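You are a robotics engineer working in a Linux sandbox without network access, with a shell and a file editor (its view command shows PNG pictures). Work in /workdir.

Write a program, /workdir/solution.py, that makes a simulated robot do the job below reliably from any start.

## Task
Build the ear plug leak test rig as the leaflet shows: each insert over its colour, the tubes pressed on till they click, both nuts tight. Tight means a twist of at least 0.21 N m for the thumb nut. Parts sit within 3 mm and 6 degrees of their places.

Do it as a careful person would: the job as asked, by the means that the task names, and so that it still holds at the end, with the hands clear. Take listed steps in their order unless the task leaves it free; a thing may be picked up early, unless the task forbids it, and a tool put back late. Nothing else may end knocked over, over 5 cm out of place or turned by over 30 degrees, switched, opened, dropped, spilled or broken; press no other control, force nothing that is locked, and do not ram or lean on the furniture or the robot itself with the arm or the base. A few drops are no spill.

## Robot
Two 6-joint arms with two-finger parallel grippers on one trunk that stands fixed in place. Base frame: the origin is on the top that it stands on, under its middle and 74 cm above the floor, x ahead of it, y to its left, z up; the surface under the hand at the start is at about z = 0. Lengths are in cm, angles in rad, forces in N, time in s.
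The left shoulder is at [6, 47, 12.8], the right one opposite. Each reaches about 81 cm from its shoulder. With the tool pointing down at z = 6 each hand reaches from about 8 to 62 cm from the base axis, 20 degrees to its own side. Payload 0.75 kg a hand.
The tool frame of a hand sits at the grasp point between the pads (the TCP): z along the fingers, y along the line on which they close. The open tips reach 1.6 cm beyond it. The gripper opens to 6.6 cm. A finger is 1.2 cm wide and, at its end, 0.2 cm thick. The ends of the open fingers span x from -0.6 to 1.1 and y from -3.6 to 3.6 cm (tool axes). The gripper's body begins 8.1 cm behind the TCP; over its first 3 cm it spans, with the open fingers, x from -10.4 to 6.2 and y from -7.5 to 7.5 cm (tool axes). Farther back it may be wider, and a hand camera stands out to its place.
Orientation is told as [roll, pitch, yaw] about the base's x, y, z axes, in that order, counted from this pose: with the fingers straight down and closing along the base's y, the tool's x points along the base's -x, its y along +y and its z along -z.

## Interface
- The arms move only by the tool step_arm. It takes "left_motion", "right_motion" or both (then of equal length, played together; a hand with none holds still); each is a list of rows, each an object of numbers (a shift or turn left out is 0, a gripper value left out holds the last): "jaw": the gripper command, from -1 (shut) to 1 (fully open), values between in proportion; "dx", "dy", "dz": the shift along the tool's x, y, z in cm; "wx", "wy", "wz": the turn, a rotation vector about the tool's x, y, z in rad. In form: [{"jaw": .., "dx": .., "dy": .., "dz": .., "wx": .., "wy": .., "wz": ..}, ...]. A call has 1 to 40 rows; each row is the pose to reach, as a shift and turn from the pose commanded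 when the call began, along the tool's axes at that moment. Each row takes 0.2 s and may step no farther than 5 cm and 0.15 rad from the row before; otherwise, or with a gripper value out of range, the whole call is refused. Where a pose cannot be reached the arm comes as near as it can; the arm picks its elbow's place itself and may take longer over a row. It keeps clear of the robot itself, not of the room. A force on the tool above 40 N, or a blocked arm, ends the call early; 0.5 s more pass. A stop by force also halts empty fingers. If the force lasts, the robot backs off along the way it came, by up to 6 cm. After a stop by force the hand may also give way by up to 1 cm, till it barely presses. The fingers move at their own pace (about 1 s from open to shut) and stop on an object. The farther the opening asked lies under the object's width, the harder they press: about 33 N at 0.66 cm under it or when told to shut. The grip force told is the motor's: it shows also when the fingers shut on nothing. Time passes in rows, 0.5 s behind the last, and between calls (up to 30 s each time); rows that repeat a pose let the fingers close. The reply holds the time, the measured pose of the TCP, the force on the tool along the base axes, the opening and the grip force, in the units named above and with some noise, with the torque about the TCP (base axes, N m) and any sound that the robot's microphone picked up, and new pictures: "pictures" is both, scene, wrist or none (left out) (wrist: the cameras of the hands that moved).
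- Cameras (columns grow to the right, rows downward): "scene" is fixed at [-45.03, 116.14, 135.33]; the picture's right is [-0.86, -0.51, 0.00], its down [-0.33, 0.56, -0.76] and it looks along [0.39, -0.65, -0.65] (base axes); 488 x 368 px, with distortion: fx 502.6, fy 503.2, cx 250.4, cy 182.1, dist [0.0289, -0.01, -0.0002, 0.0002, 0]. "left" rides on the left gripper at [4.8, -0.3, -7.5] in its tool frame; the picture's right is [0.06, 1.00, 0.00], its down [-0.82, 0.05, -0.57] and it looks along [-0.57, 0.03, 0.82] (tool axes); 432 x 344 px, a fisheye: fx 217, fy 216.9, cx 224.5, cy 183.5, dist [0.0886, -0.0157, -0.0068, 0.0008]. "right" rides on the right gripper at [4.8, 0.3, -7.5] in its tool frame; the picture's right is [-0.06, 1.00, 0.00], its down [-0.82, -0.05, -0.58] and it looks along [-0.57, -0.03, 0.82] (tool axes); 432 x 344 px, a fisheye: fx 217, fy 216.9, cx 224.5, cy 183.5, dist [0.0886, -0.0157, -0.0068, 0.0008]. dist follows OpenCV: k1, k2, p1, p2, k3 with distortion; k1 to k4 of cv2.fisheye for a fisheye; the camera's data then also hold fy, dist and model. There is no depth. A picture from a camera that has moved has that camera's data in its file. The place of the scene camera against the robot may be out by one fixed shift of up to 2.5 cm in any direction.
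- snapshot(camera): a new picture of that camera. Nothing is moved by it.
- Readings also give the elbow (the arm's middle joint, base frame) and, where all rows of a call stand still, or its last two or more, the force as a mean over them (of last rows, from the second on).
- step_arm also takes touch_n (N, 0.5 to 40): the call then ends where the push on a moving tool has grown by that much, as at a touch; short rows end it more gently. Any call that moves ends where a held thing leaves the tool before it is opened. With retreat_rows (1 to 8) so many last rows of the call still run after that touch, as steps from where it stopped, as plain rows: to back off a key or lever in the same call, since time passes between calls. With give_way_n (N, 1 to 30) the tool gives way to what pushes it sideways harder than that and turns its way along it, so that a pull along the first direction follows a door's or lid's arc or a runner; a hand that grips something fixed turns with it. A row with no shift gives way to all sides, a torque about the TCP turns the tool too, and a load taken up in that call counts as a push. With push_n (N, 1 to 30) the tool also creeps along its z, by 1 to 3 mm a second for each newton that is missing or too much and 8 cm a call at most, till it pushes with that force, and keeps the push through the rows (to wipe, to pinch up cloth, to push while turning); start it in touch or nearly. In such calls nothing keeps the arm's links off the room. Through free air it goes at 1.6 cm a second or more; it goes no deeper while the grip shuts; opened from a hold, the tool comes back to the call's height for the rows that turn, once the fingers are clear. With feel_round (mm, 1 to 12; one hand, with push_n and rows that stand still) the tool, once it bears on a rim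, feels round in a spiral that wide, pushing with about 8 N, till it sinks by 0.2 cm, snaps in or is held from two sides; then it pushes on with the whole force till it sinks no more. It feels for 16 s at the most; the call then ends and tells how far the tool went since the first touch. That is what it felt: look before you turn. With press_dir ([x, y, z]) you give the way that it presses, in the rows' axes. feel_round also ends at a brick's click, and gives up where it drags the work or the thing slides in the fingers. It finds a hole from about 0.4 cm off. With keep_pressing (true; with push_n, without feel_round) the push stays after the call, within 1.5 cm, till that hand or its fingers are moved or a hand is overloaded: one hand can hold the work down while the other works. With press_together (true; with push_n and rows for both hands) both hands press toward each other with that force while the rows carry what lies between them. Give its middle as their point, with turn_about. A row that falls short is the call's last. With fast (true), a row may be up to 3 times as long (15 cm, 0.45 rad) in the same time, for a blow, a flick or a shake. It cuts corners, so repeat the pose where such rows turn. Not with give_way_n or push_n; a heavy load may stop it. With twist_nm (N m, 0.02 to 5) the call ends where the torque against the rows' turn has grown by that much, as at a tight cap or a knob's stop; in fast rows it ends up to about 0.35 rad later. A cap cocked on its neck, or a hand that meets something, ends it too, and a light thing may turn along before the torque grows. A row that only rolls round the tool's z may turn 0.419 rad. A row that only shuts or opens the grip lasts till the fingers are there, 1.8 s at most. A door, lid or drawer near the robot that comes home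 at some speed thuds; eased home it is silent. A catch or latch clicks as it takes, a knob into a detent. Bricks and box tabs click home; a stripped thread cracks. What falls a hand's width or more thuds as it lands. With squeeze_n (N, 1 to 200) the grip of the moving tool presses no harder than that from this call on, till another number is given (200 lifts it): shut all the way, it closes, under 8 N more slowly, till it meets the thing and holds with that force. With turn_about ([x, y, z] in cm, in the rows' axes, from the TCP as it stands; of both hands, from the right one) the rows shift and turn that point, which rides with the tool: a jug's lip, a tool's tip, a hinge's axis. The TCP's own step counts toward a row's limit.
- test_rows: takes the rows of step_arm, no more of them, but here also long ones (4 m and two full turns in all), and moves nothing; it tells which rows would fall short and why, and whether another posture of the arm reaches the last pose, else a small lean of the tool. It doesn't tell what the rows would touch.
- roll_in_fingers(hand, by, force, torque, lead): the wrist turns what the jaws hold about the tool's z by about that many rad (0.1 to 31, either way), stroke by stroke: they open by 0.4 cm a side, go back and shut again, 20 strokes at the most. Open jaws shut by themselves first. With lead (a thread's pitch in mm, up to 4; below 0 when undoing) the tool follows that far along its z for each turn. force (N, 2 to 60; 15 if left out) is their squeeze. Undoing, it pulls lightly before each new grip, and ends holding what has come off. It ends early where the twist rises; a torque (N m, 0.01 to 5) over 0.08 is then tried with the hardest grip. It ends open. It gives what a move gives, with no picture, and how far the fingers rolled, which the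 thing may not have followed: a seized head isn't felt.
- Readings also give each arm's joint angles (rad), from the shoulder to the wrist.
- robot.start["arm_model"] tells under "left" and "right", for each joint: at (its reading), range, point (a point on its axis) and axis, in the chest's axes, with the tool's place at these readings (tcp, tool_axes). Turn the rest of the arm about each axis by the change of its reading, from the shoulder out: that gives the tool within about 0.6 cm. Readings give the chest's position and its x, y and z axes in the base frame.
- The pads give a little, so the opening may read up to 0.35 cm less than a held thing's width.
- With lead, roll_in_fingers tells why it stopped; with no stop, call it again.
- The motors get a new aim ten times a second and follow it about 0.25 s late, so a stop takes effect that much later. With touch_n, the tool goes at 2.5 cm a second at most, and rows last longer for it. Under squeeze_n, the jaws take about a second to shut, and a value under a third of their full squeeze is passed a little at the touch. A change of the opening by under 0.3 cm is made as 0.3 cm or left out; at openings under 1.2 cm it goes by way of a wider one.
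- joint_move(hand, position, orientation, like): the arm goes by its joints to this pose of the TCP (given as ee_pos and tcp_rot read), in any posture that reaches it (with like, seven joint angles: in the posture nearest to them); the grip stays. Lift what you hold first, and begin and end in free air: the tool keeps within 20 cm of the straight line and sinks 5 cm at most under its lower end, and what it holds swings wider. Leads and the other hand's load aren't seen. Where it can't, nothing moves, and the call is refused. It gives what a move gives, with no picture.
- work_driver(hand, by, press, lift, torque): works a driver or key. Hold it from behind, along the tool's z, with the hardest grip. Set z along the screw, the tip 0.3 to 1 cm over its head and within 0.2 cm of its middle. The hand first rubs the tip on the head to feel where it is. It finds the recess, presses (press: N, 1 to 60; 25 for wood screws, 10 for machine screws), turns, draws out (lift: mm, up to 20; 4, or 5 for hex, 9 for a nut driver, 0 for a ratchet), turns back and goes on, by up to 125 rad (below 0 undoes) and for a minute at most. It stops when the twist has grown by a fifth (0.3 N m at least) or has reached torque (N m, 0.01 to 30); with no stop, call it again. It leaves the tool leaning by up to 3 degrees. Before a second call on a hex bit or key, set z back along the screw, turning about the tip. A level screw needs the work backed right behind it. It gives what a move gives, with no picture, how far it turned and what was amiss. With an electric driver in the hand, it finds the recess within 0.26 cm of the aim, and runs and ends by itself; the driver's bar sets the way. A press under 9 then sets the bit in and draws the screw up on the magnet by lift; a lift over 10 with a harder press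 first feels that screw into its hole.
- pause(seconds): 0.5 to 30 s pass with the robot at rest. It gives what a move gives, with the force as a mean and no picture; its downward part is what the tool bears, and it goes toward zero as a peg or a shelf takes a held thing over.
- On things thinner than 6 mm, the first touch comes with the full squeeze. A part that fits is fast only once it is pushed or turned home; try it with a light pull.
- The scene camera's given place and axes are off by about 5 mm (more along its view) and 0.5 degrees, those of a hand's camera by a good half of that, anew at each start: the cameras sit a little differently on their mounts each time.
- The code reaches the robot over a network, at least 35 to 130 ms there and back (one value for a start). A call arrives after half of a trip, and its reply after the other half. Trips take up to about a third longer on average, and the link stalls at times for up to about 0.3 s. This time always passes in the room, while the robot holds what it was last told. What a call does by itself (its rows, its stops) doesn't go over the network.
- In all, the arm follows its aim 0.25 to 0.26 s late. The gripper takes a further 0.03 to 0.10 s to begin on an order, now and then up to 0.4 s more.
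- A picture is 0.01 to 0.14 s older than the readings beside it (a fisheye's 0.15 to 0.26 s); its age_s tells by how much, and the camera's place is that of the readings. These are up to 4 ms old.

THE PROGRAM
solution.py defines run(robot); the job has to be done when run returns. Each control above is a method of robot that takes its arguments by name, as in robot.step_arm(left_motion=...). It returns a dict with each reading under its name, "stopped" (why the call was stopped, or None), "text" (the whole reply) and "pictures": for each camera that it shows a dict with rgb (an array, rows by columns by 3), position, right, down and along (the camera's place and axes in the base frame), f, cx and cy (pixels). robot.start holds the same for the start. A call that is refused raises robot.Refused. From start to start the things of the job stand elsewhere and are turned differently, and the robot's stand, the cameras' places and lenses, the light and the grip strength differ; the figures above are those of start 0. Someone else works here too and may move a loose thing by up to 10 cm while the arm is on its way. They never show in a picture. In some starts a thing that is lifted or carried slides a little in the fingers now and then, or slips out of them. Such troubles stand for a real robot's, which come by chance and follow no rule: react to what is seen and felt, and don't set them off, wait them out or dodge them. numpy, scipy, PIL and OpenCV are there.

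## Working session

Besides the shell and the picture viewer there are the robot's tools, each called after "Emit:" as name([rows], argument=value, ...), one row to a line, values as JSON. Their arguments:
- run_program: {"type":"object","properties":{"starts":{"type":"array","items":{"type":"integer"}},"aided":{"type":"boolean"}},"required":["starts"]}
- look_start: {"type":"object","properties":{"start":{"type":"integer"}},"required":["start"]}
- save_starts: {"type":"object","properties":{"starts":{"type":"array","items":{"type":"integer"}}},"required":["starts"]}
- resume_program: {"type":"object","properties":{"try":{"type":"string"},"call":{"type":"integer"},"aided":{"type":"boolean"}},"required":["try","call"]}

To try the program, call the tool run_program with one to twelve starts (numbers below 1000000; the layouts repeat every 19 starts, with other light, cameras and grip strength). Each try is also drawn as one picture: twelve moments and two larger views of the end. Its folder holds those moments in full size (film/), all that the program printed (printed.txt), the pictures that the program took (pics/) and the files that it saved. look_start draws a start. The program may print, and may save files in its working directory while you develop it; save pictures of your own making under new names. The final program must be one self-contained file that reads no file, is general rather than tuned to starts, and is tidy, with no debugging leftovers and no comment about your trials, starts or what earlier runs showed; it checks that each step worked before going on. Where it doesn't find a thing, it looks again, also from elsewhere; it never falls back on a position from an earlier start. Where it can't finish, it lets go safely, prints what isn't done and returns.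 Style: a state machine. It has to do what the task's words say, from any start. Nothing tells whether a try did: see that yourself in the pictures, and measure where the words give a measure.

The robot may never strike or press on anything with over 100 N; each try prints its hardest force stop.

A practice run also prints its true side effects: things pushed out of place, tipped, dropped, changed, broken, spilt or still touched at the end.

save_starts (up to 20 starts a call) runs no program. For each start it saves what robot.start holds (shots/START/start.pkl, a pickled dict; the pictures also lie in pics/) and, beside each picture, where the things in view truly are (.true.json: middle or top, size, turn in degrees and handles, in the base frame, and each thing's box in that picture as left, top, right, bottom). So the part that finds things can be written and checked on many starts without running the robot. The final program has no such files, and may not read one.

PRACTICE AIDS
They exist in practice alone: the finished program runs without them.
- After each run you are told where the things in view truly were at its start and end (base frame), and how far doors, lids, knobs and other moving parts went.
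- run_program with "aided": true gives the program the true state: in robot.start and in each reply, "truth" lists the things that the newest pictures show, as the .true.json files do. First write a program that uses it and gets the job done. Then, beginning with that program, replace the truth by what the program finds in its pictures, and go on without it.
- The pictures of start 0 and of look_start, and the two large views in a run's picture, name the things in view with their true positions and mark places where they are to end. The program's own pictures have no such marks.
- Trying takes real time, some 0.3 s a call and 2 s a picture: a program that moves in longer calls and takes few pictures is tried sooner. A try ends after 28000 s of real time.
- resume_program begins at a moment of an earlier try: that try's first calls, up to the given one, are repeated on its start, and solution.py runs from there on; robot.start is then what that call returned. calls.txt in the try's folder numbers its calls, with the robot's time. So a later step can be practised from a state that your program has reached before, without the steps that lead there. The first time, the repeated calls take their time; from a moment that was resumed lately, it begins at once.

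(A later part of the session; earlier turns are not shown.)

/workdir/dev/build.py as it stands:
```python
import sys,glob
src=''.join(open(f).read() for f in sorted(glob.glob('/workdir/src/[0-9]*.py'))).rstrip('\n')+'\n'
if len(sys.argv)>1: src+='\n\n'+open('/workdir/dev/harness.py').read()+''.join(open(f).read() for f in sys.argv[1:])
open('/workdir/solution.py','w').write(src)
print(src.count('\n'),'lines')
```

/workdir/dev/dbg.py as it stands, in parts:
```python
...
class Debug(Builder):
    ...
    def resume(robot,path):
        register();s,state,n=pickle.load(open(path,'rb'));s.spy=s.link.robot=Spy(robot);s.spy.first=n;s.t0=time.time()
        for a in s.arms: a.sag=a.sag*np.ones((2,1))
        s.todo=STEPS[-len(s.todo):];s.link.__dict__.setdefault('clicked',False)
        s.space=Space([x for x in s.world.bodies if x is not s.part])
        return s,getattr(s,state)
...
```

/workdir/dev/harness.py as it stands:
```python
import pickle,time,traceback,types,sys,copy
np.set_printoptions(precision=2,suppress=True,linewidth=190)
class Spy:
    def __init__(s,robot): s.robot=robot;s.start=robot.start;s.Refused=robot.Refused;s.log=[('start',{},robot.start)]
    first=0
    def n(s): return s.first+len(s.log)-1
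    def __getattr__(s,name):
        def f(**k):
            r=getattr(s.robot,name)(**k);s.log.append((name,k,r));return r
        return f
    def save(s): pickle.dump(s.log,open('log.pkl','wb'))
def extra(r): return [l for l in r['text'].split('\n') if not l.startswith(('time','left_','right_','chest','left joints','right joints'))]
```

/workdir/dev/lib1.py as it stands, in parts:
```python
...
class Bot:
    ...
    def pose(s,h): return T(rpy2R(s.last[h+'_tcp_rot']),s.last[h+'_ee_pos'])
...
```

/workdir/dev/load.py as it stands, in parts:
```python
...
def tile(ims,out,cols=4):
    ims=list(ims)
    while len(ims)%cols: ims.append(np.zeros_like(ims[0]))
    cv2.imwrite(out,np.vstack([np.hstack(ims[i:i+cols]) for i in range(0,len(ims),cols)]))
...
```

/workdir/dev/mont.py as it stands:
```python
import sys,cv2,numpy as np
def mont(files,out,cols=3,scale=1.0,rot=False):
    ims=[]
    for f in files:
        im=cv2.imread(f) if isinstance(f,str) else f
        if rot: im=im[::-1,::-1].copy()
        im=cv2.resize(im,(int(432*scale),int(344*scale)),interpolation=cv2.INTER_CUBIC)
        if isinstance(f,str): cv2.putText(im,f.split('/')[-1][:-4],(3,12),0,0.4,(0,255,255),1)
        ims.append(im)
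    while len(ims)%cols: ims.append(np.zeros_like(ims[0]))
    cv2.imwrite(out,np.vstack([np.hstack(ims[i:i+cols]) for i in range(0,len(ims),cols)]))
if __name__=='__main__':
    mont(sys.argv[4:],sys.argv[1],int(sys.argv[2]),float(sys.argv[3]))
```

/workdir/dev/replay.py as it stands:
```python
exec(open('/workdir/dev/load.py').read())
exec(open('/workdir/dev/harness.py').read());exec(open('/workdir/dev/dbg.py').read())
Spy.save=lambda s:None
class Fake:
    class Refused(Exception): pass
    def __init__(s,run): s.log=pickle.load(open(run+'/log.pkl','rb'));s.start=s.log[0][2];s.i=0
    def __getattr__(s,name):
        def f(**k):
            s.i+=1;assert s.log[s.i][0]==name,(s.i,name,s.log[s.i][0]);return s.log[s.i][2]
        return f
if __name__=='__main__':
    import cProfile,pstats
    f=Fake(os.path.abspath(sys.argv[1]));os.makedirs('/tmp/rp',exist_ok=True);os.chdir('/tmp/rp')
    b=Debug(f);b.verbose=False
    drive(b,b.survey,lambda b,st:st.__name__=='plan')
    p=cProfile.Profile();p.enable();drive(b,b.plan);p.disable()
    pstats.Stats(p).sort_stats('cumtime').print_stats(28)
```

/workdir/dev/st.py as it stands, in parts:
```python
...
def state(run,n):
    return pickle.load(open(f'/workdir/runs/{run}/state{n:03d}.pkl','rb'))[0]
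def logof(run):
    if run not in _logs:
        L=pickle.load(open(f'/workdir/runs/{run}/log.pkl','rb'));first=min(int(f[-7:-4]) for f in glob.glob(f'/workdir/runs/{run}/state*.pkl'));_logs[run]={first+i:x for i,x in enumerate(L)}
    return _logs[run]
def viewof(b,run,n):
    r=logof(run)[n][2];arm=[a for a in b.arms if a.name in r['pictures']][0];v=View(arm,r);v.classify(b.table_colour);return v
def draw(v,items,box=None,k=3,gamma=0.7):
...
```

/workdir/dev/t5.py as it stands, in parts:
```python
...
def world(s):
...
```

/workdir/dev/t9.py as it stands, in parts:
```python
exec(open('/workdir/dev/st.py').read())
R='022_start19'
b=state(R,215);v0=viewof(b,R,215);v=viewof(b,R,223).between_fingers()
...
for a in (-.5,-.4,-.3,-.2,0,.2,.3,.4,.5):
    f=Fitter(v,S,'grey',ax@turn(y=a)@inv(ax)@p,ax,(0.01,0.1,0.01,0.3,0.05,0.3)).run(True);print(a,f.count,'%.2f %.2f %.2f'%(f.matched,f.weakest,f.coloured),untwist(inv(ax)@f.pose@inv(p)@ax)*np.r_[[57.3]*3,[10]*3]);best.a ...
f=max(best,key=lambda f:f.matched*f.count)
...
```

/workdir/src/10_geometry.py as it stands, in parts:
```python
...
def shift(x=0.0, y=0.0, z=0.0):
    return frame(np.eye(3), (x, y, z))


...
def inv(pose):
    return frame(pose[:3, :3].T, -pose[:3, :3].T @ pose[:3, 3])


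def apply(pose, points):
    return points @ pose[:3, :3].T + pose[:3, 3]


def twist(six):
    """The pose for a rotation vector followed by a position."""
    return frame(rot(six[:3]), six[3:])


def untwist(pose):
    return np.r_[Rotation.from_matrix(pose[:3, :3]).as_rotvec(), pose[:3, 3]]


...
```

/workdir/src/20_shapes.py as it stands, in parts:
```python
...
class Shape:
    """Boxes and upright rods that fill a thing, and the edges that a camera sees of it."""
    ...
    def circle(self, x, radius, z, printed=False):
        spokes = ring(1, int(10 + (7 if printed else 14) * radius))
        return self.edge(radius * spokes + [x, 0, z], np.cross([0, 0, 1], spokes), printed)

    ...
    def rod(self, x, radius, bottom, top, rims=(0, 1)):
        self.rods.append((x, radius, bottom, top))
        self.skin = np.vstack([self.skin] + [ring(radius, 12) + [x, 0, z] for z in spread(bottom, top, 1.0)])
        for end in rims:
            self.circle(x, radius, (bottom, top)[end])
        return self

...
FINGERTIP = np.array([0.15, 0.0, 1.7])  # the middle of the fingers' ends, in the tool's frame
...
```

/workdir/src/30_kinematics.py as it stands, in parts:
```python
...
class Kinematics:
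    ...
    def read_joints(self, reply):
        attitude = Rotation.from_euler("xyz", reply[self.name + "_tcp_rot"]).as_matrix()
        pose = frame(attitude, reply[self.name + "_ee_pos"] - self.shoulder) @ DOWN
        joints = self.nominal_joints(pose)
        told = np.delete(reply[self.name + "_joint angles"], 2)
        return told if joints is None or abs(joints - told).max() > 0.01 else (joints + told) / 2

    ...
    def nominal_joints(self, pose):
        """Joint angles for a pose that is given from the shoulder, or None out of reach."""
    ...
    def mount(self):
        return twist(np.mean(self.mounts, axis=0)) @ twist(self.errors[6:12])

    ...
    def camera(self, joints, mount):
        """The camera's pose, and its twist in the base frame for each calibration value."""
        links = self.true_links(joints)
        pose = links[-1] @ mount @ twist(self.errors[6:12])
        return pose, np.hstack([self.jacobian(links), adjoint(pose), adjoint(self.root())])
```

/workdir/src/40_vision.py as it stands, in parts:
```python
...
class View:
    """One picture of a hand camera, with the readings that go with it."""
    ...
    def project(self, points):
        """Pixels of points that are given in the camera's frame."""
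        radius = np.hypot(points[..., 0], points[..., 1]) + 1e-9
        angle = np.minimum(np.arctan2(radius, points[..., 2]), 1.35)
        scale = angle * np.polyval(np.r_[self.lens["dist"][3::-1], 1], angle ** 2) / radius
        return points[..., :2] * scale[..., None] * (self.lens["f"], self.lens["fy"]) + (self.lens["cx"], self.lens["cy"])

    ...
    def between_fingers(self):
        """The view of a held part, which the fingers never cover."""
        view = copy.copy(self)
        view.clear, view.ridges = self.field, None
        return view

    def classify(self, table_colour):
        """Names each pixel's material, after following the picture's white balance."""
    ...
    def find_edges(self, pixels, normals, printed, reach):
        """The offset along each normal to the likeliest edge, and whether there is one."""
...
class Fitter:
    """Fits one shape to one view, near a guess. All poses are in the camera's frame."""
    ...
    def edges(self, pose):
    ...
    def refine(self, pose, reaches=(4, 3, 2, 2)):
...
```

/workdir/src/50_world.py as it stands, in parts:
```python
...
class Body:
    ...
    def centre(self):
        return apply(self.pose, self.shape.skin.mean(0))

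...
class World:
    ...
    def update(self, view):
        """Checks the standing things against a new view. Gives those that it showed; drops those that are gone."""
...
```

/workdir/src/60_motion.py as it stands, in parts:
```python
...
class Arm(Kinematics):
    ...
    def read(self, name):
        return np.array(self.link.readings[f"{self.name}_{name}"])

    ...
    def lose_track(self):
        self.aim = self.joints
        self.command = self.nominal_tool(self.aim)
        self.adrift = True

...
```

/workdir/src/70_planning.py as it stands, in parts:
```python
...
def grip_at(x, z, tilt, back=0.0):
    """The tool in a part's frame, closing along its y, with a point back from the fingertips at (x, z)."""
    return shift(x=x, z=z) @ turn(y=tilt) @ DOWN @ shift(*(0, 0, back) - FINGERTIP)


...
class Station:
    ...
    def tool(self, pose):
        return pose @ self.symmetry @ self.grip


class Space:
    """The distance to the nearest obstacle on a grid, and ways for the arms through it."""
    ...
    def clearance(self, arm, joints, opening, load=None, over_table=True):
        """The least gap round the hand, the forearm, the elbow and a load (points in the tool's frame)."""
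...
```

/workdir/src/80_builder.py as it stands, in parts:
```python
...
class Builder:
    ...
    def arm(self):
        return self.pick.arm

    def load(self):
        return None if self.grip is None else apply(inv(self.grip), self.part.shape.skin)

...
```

View /workdir/dev/m.png

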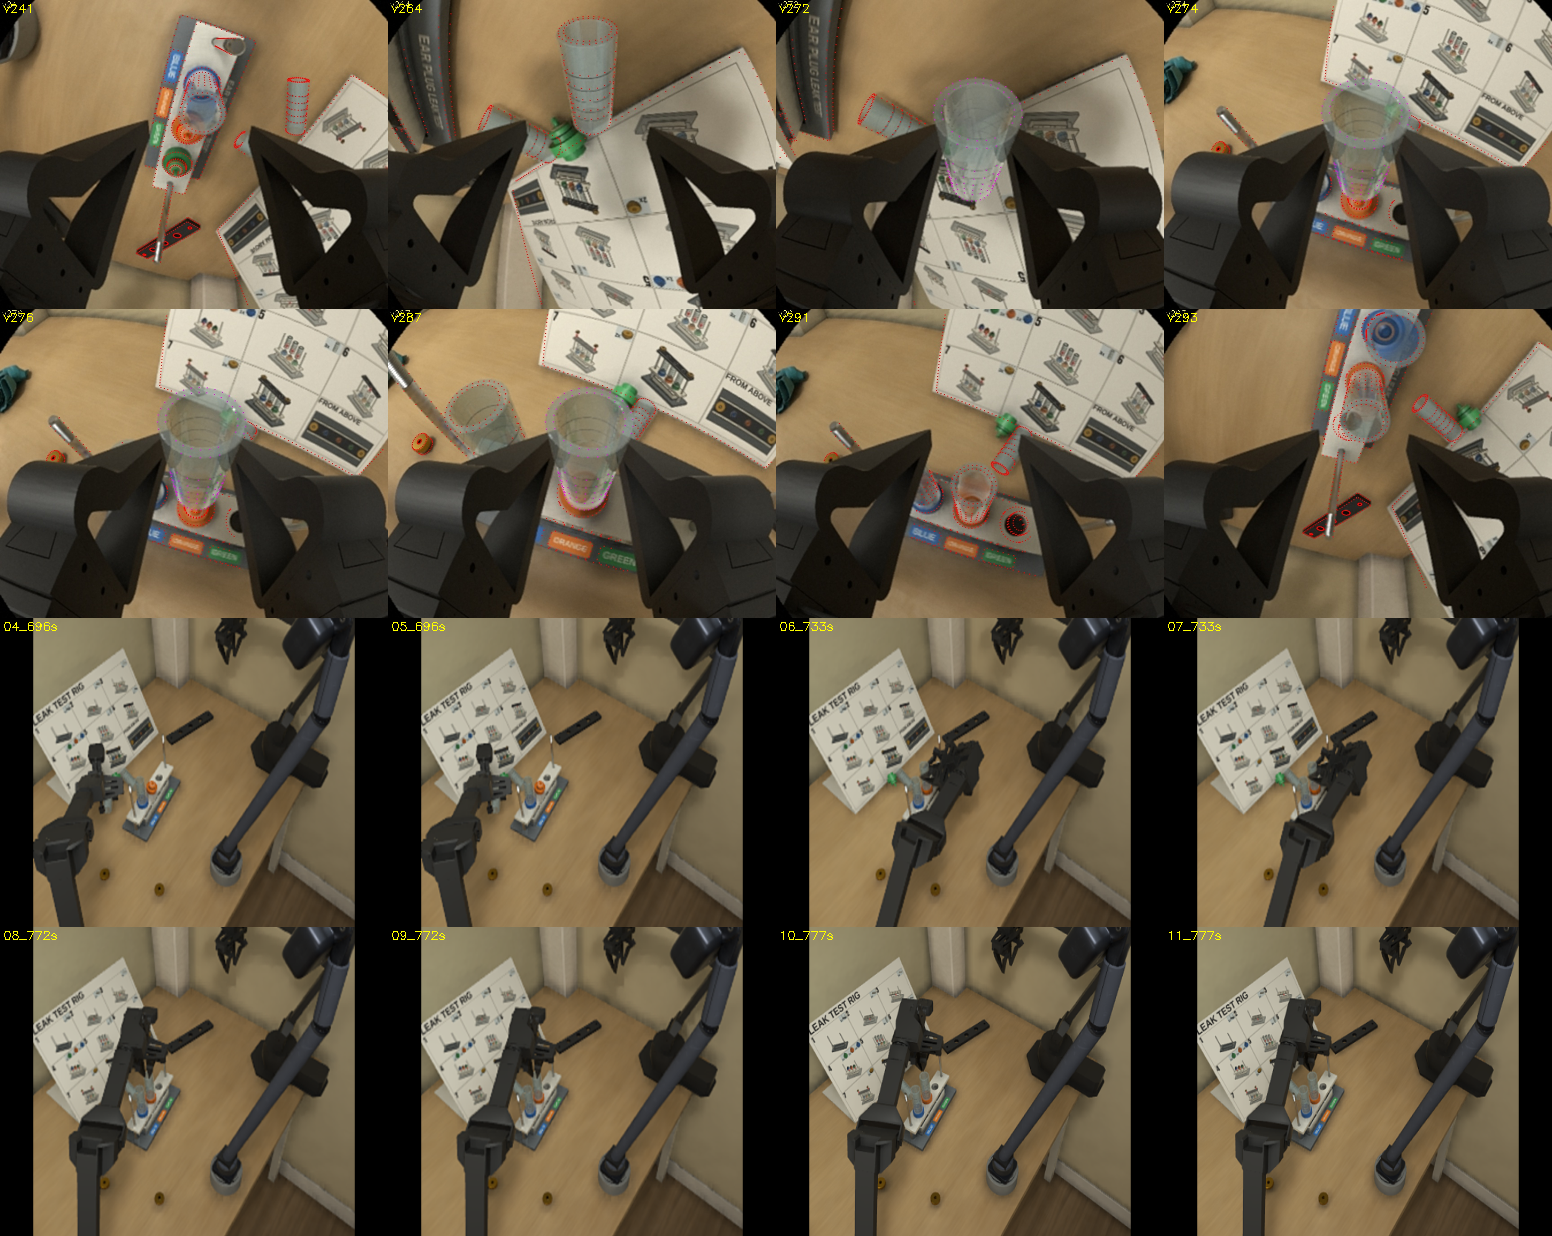

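```bash
cd /workdir && cat > dev/t10.py <<'EOF'
exec(open('/workdir/dev/st.py').read())
R='029_start19';L=logof(R);b=state(R,261);arm=b.arms[0]
for n in range(255,265):
    r=L[n][2];T=arm.tool(arm.read_joints(r));print(n,L[n][0],r['time'],apply(T,FINGERTIP),T[:3,2],r['left_force'],r['left_gripper_width'],extra(r))
b=state(R,264);b0=state(R,261)
sp=Space([x for x in b0.world.bodies]);C=None
print([ (str(x),x.centre.round(1)) for x in b0.world.bodies])
# replay the travel rows
C=b0.arms[0].command
for w in L[262][1]['left_motion']:
    P=C@twist(np.array([w[x] for x in('wx','wy','wz','dx','dy','dz')]));q=arm.nominal_joints(inv(shift(*arm.shoulder))@P)
    print(q.round(2),apply(arm.tool(q),FINGERTIP).round(1),round(sp.clearance(arm,q,0.3),2))
EOF
python dev/t10.py; python dev/mont.py dev/m.png 2 2 runs/029_start19/film/02*.png runs/029_start19/film/04*.png
```

```text
255 step_arm 670.1 [31.18  4.25 15.76] [-0.  0. -1.] [-4.6, 5.4, 15.4] 1.33 []
256 step_arm 671.3 [31.16  4.2  15.74] [-0. -0. -1.] [-2.8, 3.3, 20.5] 1.33 []
257 step_arm 672.5 [30.99  4.19 15.68] [-0.01  0.   -1.  ] [-1.9, -1.5, 25.2] 1.33 []
258 step_arm 673.7 [31.23  4.21 15.68] [-0. -0. -1.] [-4.2, 2.2, 26.8] 1.33 ['heard: snap']
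259 step_arm 675.9 [31.4   4.24 15.72] [ 0. -0. -1.] [-1.1, -0.8, 4.0] 1.33 []
260 step_arm 677.9 [31.58  4.28 15.87] [ 0.01 -0.01 -1.  ] [-0.4, -0.7, 1.9] 0.27 []
261 step_arm 680.3 [31.69  4.31 18.28] [ 0. -0. -1.] [-5.4, 9.2, -4.3] 0.27 []
262 step_arm 686.5 [45.72  8.    5.72] [ 0.32 -0.41 -0.85] [6.6, -6.9, -1.1] 0.27 []
263 step_arm 687.7 [45.67  8.03  5.62] [ 0.33 -0.41 -0.85] [1.3, -0.8, -1.6] 6.61 []
264 step_arm 689.3 [45.67  8.02  5.63] [ 0.33 -0.41 -0.85] [1.5, -0.4, -2.1] 6.61 []
[('base', array([32.4, -1. ,  4.9])), ('leaflet', array([56.2, -3.8, 13.1])), ('bar', array([ 41.8, -35.2,   0.6])), ('tube', array([45.6,  7.5,  1.5])), ('tube', array([45.2, -2. ,  1.5])), ('nut', array([12.9, 17.2,  0.8])), ('nut', array([29.3, 24.5,  0.8])), ('tray', array([32.4, -1. ,  2.9])), ('deck', array([32.4, -1. ,  6.1])), ('blue insert', array([31.5,  4.1,  7.9])), ('orange insert', array([32.4, -1. ,  7.9])), ('green insert', array([33.4, -6.1,  7.9])), ('tube', array([31.5,  4.1, 12. ]))]
[ 1.05  0.51  0.89 -0.06  1.7  -0.08] [31.9  4.2 19.3] 3.27
[ 1.05  0.51  0.89 -0.06  1.7  -0.08] [32.   4.3 19.7] 3.54
[ 1.05  0.5   0.89 -0.06  1.7  -0.08] [32.   4.3 20. ] 3.67
[ 1.05  0.49  0.89 -0.06  1.7  -0.08] [32.1  4.3 20.4] 3.78
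[ 1.04  0.49  0.89 -0.06  1.69 -0.08] [32.1  4.4 20.7] 3.8
[ 1.04  0.48  0.89 -0.06  1.69 -0.08] [32.1  4.4 21.1] 3.8
[ 1.04  0.48  0.89 -0.06  1.69 -0.09] [32.3  4.4 21.2] 3.8
[ 1.04  0.47  0.89 -0.06  1.68 -0.1 ] [32.5  4.3 21.5] 3.8
[ 1.03  0.46  0.88 -0.06  1.66 -0.12] [33.1  4.2 22.1] 3.8
[ 1.01  0.44  0.88 -0.05  1.62 -0.17] [34.1  4.1 23.3] 3.8
[ 0.98  0.43  0.97 -0.03  1.49 -0.19] [35.8  3.6 21.5] 3.8
[ 0.95  0.42  1.06 -0.01  1.35 -0.2 ] [37.6  3.4 19.3] 3.8
[ 0.92  0.41  1.17  0.01  1.2  -0.21] [39.3  3.5 17.1] 3.8
[ 0.88  0.4   1.27  0.03  1.05 -0.23] [41.   3.9 14.9] 3.8
[ 0.85  0.39  1.38  0.06  0.9  -0.24] [42.7  4.7 12.7] 2.86
[ 0.81  0.39  1.49  0.08  0.74 -0.26] [44.2  5.9 10.6] 2.36
[ 0.79  0.38  1.56  0.1   0.64 -0.27] [45.2  6.8  9.3] 2.93
[ 0.78  0.38  1.59  0.1   0.59 -0.27] [45.6  7.3  8.8] 3.35
[ 0.77  0.38  1.61  0.11  0.56 -0.27] [45.8  7.6  8.5] 3.57
[ 0.77  0.38  1.62  0.11  0.55 -0.28] [45.9  7.8  8.3] 3.68
[ 0.77  0.37  1.62  0.11  0.54 -0.28] [46.   7.8  8.2] 3.73
```

View /workdir/dev/m.png

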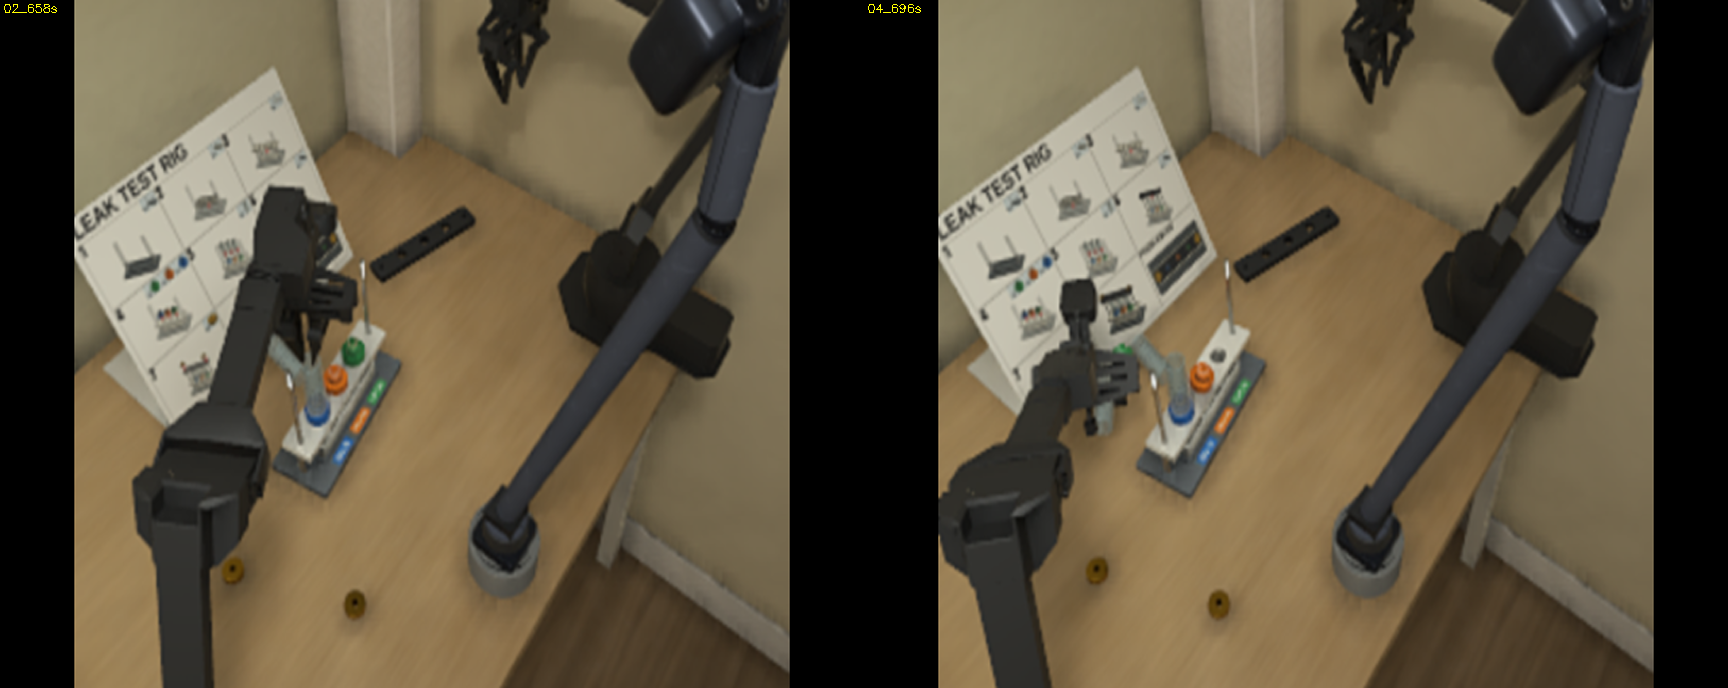

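```bash
cd /workdir && cat > dev/e5.py <<'EOF'
def run(robot):
    L=pickle.load(open('/workdir/runs/029_start19/log.pkl','rb'));ims=[]
    def snap(t):
        im=robot.snapshot(camera='scene')['pictures']['scene']['rgb'][120:270,110:260,::-1]
        im=cv2.resize(im,None,fx=2,fy=2,interpolation=cv2.INTER_CUBIC);cv2.putText(im,str(t),(3,14),0,0.5,(0,255,255));ims.append(im)
    snap(257)
    for n in range(258,263):
        name,k,r=L[n-238];r=getattr(robot,name)(**k);print(n,r['left_force'],extra(r));snap(n)
    cv2.imwrite('seq.png',np.hstack(ims))
EOF
python dev/build.py dev/dbg.py dev/e5.py
```

```text
1570 lines
```

Emit:
resume_program(try="029_start19", call=257)

```text
start 19: the program ran to its end; ended at 686 s after 11 calls; force stops 0; side effects: none; picture: runs/030_start19/film.png
truly, at the start (base frame, cm): leak rig base middle [32.3, -1.0, 9.5], turned -80.0 degrees; drip tray middle [17.8, 3.5, 1.3], turned -78.0 degrees; deck plate middle [35.0, 16.0, 0.5], turned 0.0 degrees; canal insert middle [6.1, -7.5, 2.2], turned -169.0 degrees; canal insert middle [27.0, -17.4, 2.2], turned -14.0 degrees; canal insert middle [36.4, 26.8, 2.2], turned -58.0 degrees; clamp bar middle [41.6, -35.2, 0.6], turned 74.0 degrees; water tube middle [45.5, 7.4, 1.5], turned 37.0 degrees; water tube middle [45.1, -2.0, 1.5], turned -97.0 degrees; water tube middle [17.5, -37.2, 1.5], turned 165.0 degrees; thumb nut middle [29.2, 24.5, 0.8], turned 117.0 degrees; thumb nut middle [12.8, 17.3, 0.8], turned -146.0 degrees; teal swim shirt middle [33.3, 62.0, 3.0], its own corners (two of the hem, then the upper outer ends) [[25.6, 64.1, 0.2], [32.2, 59.1, 0.5], [32.1, 53.4, 0.1], [27.8, 70.9, 0.1]], the middle of its top edge [43.2, 59.5, 0.9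], 18% lying open
truly, at the end (base frame, cm): leak rig base middle [32.5, -1.0, 9.5], turned -80.0 degrees; drip tray middle [32.4, -1.1, 2.9], turned -80.0 degrees; deck plate middle [32.5, -1.0, 6.1], turned 100.0 degrees; canal insert middle [30.1, 4.2, 8.8], turned 147.0 degrees; canal insert middle [37.5, 10.3, 1.6], turned -159.0 degrees; canal insert middle [47.6, -10.0, 2.2], turned -13.0 degrees; clamp bar middle [41.6, -35.2, 0.6], turned 74.0 degrees; water tube middle [45.7, 7.5, 1.5], turned 35.0 degrees; water tube middle [46.4, -1.9, 1.5], turned -99.0 degrees; water tube middle [30.1, 4.2, 12.8], turned -153.0 degrees; thumb nut middle [29.2, 24.5, 0.8], turned 117.0 degrees; thumb nut middle [12.8, 17.3, 0.8], turned -146.0 degrees; leak rig leaflet middle [60.4, -4.0, 13.3], turned -90.0 degrees
258 [-3.3, 3.2, 25.1] ['heard: snap']
259 [-1.5, 0.4, 2.3] []
260 [-0.8, -0.5, 1.8] []
261 [-4.1, 9.6, -4.6] []
262 [6.2, -5.9, -1.6] []
```

View /workdir/runs/030_start19/seq.png

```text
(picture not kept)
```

```bash
cd /workdir && cat > dev/e5.py <<'EOF'
def run(robot):
    b,st=Debug.resume(robot,'/workdir/runs/029_start19/state261.pkl');arm=b.arm;b.link.readings.update(robot.start);ims=[];ws=[]
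    arm.lose_track();T=arm.tool(arm.joints)
    L=pickle.load(open('/workdir/runs/029_start19/log.pkl','rb'));rows=L[261-238][1]['left_motion'];print([round(w['dz'],2) for w in rows])
    for i in range(12):
        r=robot.step_arm(left_motion=[dict(dz=-0.25*(i>0))]*3,pictures='both')
        print(i,apply(arm.tool(arm.read_joints(r)),FINGERTIP),r['left_force'],r['left_gripper_width'],r['left_grasp_force'],extra(r))
        im=r['pictures']['scene']['rgb'][120:270,110:260,::-1];ims.append(cv2.resize(im,None,fx=2,fy=2,interpolation=cv2.INTER_CUBIC))
        ws.append(cv2.resize(r['pictures']['left']['rgb'][30:200,140:310,::-1],(300,300),interpolation=cv2.INTER_CUBIC))
    cv2.imwrite('seq.png',np.vstack([np.hstack(x) for x in(ims[:6],ws[:6],ims[6:],ws[6:])]))
EOF
python dev/build.py dev/dbg.py dev/e5.py
```

```text
1571 lines
```

Emit:
resume_program(try="029_start19", call=260)

```text
start 19: the program ran to its end; ended at 693 s after 12 calls; force stops 0; side effects: none; picture: runs/031_start19/film.png
truly, at the start (base frame, cm): leak rig base middle [32.3, -1.0, 9.5], turned -80.0 degrees; drip tray middle [17.8, 3.5, 1.3], turned -78.0 degrees; deck plate middle [35.0, 16.0, 0.5], turned 0.0 degrees; canal insert middle [6.1, -7.5, 2.2], turned -169.0 degrees; canal insert middle [27.0, -17.4, 2.2], turned -14.0 degrees; canal insert middle [36.4, 26.8, 2.2], turned -58.0 degrees; clamp bar middle [41.6, -35.2, 0.6], turned 74.0 degrees; water tube middle [45.5, 7.4, 1.5], turned 37.0 degrees; water tube middle [45.1, -2.0, 1.5], turned -97.0 degrees; water tube middle [17.5, -37.2, 1.5], turned 165.0 degrees; thumb nut middle [29.2, 24.5, 0.8], turned 117.0 degrees; thumb nut middle [12.8, 17.3, 0.8], turned -146.0 degrees; teal swim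 shirt middle [33.3, 62.0, 3.0], its own corners (two of the hem, then the upper outer ends) [[25.6, 64.1, 0.2], [32.2, 59.1, 0.5], [32.1, 53.4, 0.1], [27.8, 70.9, 0.1]], the middle of its top edge [43.2, 59.5, 0.9], 18% lying open
truly, at the end (base frame, cm): leak rig base middle [32.3, -1.0, 9.5], turned -80.0 degrees; drip tray middle [32.2, -1.2, 2.9], turned -80.0 degrees; deck plate middle [32.2, -1.0, 6.1], turned 100.0 degrees; canal insert middle [31.3, 4.1, 7.8], turned 116.0 degrees; canal insert middle [31.9, -0.7, 7.9], turned 130.0 degrees; clamp bar middle [41.6, -35.2, 0.6], turned 74.0 degrees; water tube middle [45.5, 7.4, 1.5], turned 37.0 degrees; water tube middle [46.3, -1.2, 1.5], turned -103.0 degrees; water tube middle [31.3, 4.1, 11.8], turned -180.0 degrees; thumb nut middle [29.2, 24.5, 0.8], turned 117.0 degrees; thumb nut middle [12.8, 17.3, 0.8], turned -146.0 degrees; leak rig leaflet middle [60.4, -4.0, 13.3], turned -90.0 degrees
[0.08, 0.35, 0.62, 0.32, -0.28, -1.08, -1.55, -1.79, -1.91]
0 [31.6   4.28 15.88] [0.4, -0.5, 1.9] 0.27 0.5 []
1 [31.6   4.32 15.9 ] [-3.1, 4.0, -2.5] 0.27 0.0 []
2 [31.62  4.35 15.93] [-2.3, 2.1, -2.7] 0.27 0.1 []
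3 [31.63  4.46 16.21] [-2.5, 4.4, -3.8] 0.27 0.1 []
4 [31.64  4.45 16.57] [-2.2, 5.1, -4.4] 0.27 0.0 []
5 [31.62  4.49 16.63] [-3.1, 4.9, -4.1] 0.27 0.2 []
6 [31.67  4.45 17.42] [-4.4, 7.7, -4.7] 0.27 0.1 []
7 [31.68  4.45 17.67] [-1.9, 3.0, -2.2] 0.27 0.1 []
8 [31.7   4.43 18.07] [-4.1, 7.5, -3.9] 0.27 0.0 []
9 [31.65  4.48 18.33] [-2.7, 7.5, -4.7] 0.27 0.1 []
10 [31.67  4.46 18.64] [-4.7, 8.6, -4.8] 0.27 0.0 []
11 [31.62  4.41 19.1 ] [-4.7, 9.3, -3.2] 0.27 0.0 []
```

View /workdir/runs/031_start19/seq.png

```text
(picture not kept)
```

```bash
cd /workdir
cat > dev/t12.py <<'EOF'
exec(open('/workdir/dev/st.py').read())
data=[]
b=state('024_start19',230);arm=b.arm
L={215+i:x for i,x in enumerate(pickle.load(open('runs/024_start19/log.pkl','rb')))}
def V(L,n,b):
    r=L[n][2];arm=[a for a in b.arms if a.name in r['pictures']][0];v=View(arm,r);v.classify(b.table_colour);return v
b=state('024_start19',230)
for n,gr in((239,(5,-58,1.25)),(263,(4,-90,1.2)),(305,(4,-58,.6))):
    v=V(L,n,b).between_fingers();tc=inv(v.arm.mount());p=tc@inv(grip_at(0,gr[0],np.radians(gr[1]),gr[2]))
    C=inv(v.camera());w=inv(C)@p;p=C@shift(z=1.5-apply(w,np.array([0,0,4.]))[2])@w
    data.append([v,p,C@shift(*apply(w,np.array([0,0,4.]))),(0.004,0.004,0.02,0.3,0.3,0.03)])
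for R,sn,n in(('022_start19',215,215),('029_start19',264,264)):
    b=state(R,sn);v=viewof(b,R,n);C=inv(v.camera());data.append([v,C@b.part.pose,C@shift(*b.part.centre),(0.004,0.004,0.02,0.3,0.3,0.03)])
for R,sn,n in(('029_start19',261,241),('029_start19',309,293),('029_start19',309,291)):
    b=state(R,sn);v=viewof(b,R,n);C=inv(v.camera());P=shift(z=7.95-b.part.pose[2,3])@b.part.pose;data.append([v,C@P,C@P,(0.015,0.015,0.02,0.2,0.2,0.03)])
def shape(P):
    s=Shape().rod(0,P[0],4-P[1],4+P[1],rims=()).circle(0,P[2],4-P[1]).circle(0,P[2],4+P[1]).circle(0,P[5],4-P[1]).circle(0,P[5],4+P[1])
    for z in range(-2,3): s.circle(0,P[3],4+z*P[4],printed=True)
    s.rods=[(0,P[0],4-P[1],4+P[1])]
    return s
P=np.array([1.5,4,1.23,1.5,1.0,1.5])
poses=[Fitter(v,shape(P),'grey',g,ax,sg).run(True).pose for v,g,ax,sg in data]
def score(P,refit=False):
    s=shape(P);tot=0
    for (v,g,ax,sg),p in zip(data,poses):
        f=Fitter(v,s,'grey',g,ax,sg);e=f.edges(f.refine(p,(2,2)).pose);off,fd=v.find_edges(e.pixels,e.normals,e.printed,3);tot+=np.mean(fd*np.exp(-off**2/0.8))
    return tot/len(data)
for it in range(3):
    for i in range(len(P)):
        c=[P+np.eye(len(P))[i]*d*(0.3 if i==4 else 1) for d in(0,-.015,.015,-.03,.03,-.05,.05)];P=c[np.argmax([score(x) for x in c])]
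    poses=[Fitter(v,shape(P),'grey',g,ax,sg).refine(p,(3,2,2)).pose for (v,g,ax,sg),p in zip(data,poses)]
    print(P,score(P))
ims=[]
for (v,g,ax,sg),p in zip(data,poses):
    f=Fitter(v,shape(P),'grey',g,ax,sg).run(True);print(f.count,'%.2f %.2f %.2f'%(f.matched,f.weakest,f.coloured),untwist(inv(ax)@f.pose@inv(g)@ax)*np.r_[[57.3]*3,[10]*3],apply(v.camera()@f.pose,np.array([[0,0,0],[0,0,8.]])).ravel())
    c=v.project(apply(f.pose,np.array([0,0,5]))).astype(int);c=np.maximum(c,75);ims.append(draw(v,[(shape(P),f.pose)],(c[0]-75,c[1]-75,c[0]+75,c[1]+75),4))
tile([ims[i] for i in(0,3,4,5,6,7)],'dev/m.png',3)
EOF
python dev/t12.py
```

```text
[1.55 4.01 1.23 1.5  1.   1.55] 0.6355717463327158
[1.6  3.98 1.23 1.5  1.   1.58] 0.6946260089899334
[1.6  3.98 1.26 1.5  1.   1.58] 0.6951123055026771
60 0.97 0.90 0.97 [ 0.01 -0.06 -0.14  0.55  0.17  0.46] [ 18.39 -23.54   1.54  26.34 -22.65   1.55]
102 0.84 0.71 0.97 [ 0.   -0.02 -0.04 -0.79 -0.02  0.36] [ 18.4  -23.47   1.53  26.35 -22.56   1.54]
60 0.93 0.88 0.97 [ 0.01 -0.05 -0.14  0.17  0.07  0.56] [ 18.39 -23.45   1.55  26.34 -22.6    1.56]
62 0.95 0.88 0.97 [-0.01  0.    0.04  0.41  0.21 -0.14] [ 18.77 -33.38   1.49  16.79 -41.13   1.49]
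103 0.76 0.69 0.97 [-0.08 -0.08 -0.24  0.34 -1.02 -0.08] [43.26 10.69  1.48 48.73  4.86  1.5 ]
84 0.26 0.21 0.66 [-0.63 -0.48 -0.    0.71  0.93 -0.07] [43.22 10.69  7.88 48.18  4.41  7.95]
102 0.90 0.85 0.88 [ 0.56 -0.03  0.   -0.82  0.48 -0.17] [32.53 -1.05  7.93 32.5  -0.98 15.93]
101 0.86 0.78 0.59 [ 0.36  0.09  0.   -1.5   0.86 -0.06] [32.61 -1.06  7.94 32.58 -1.02 15.94]
```

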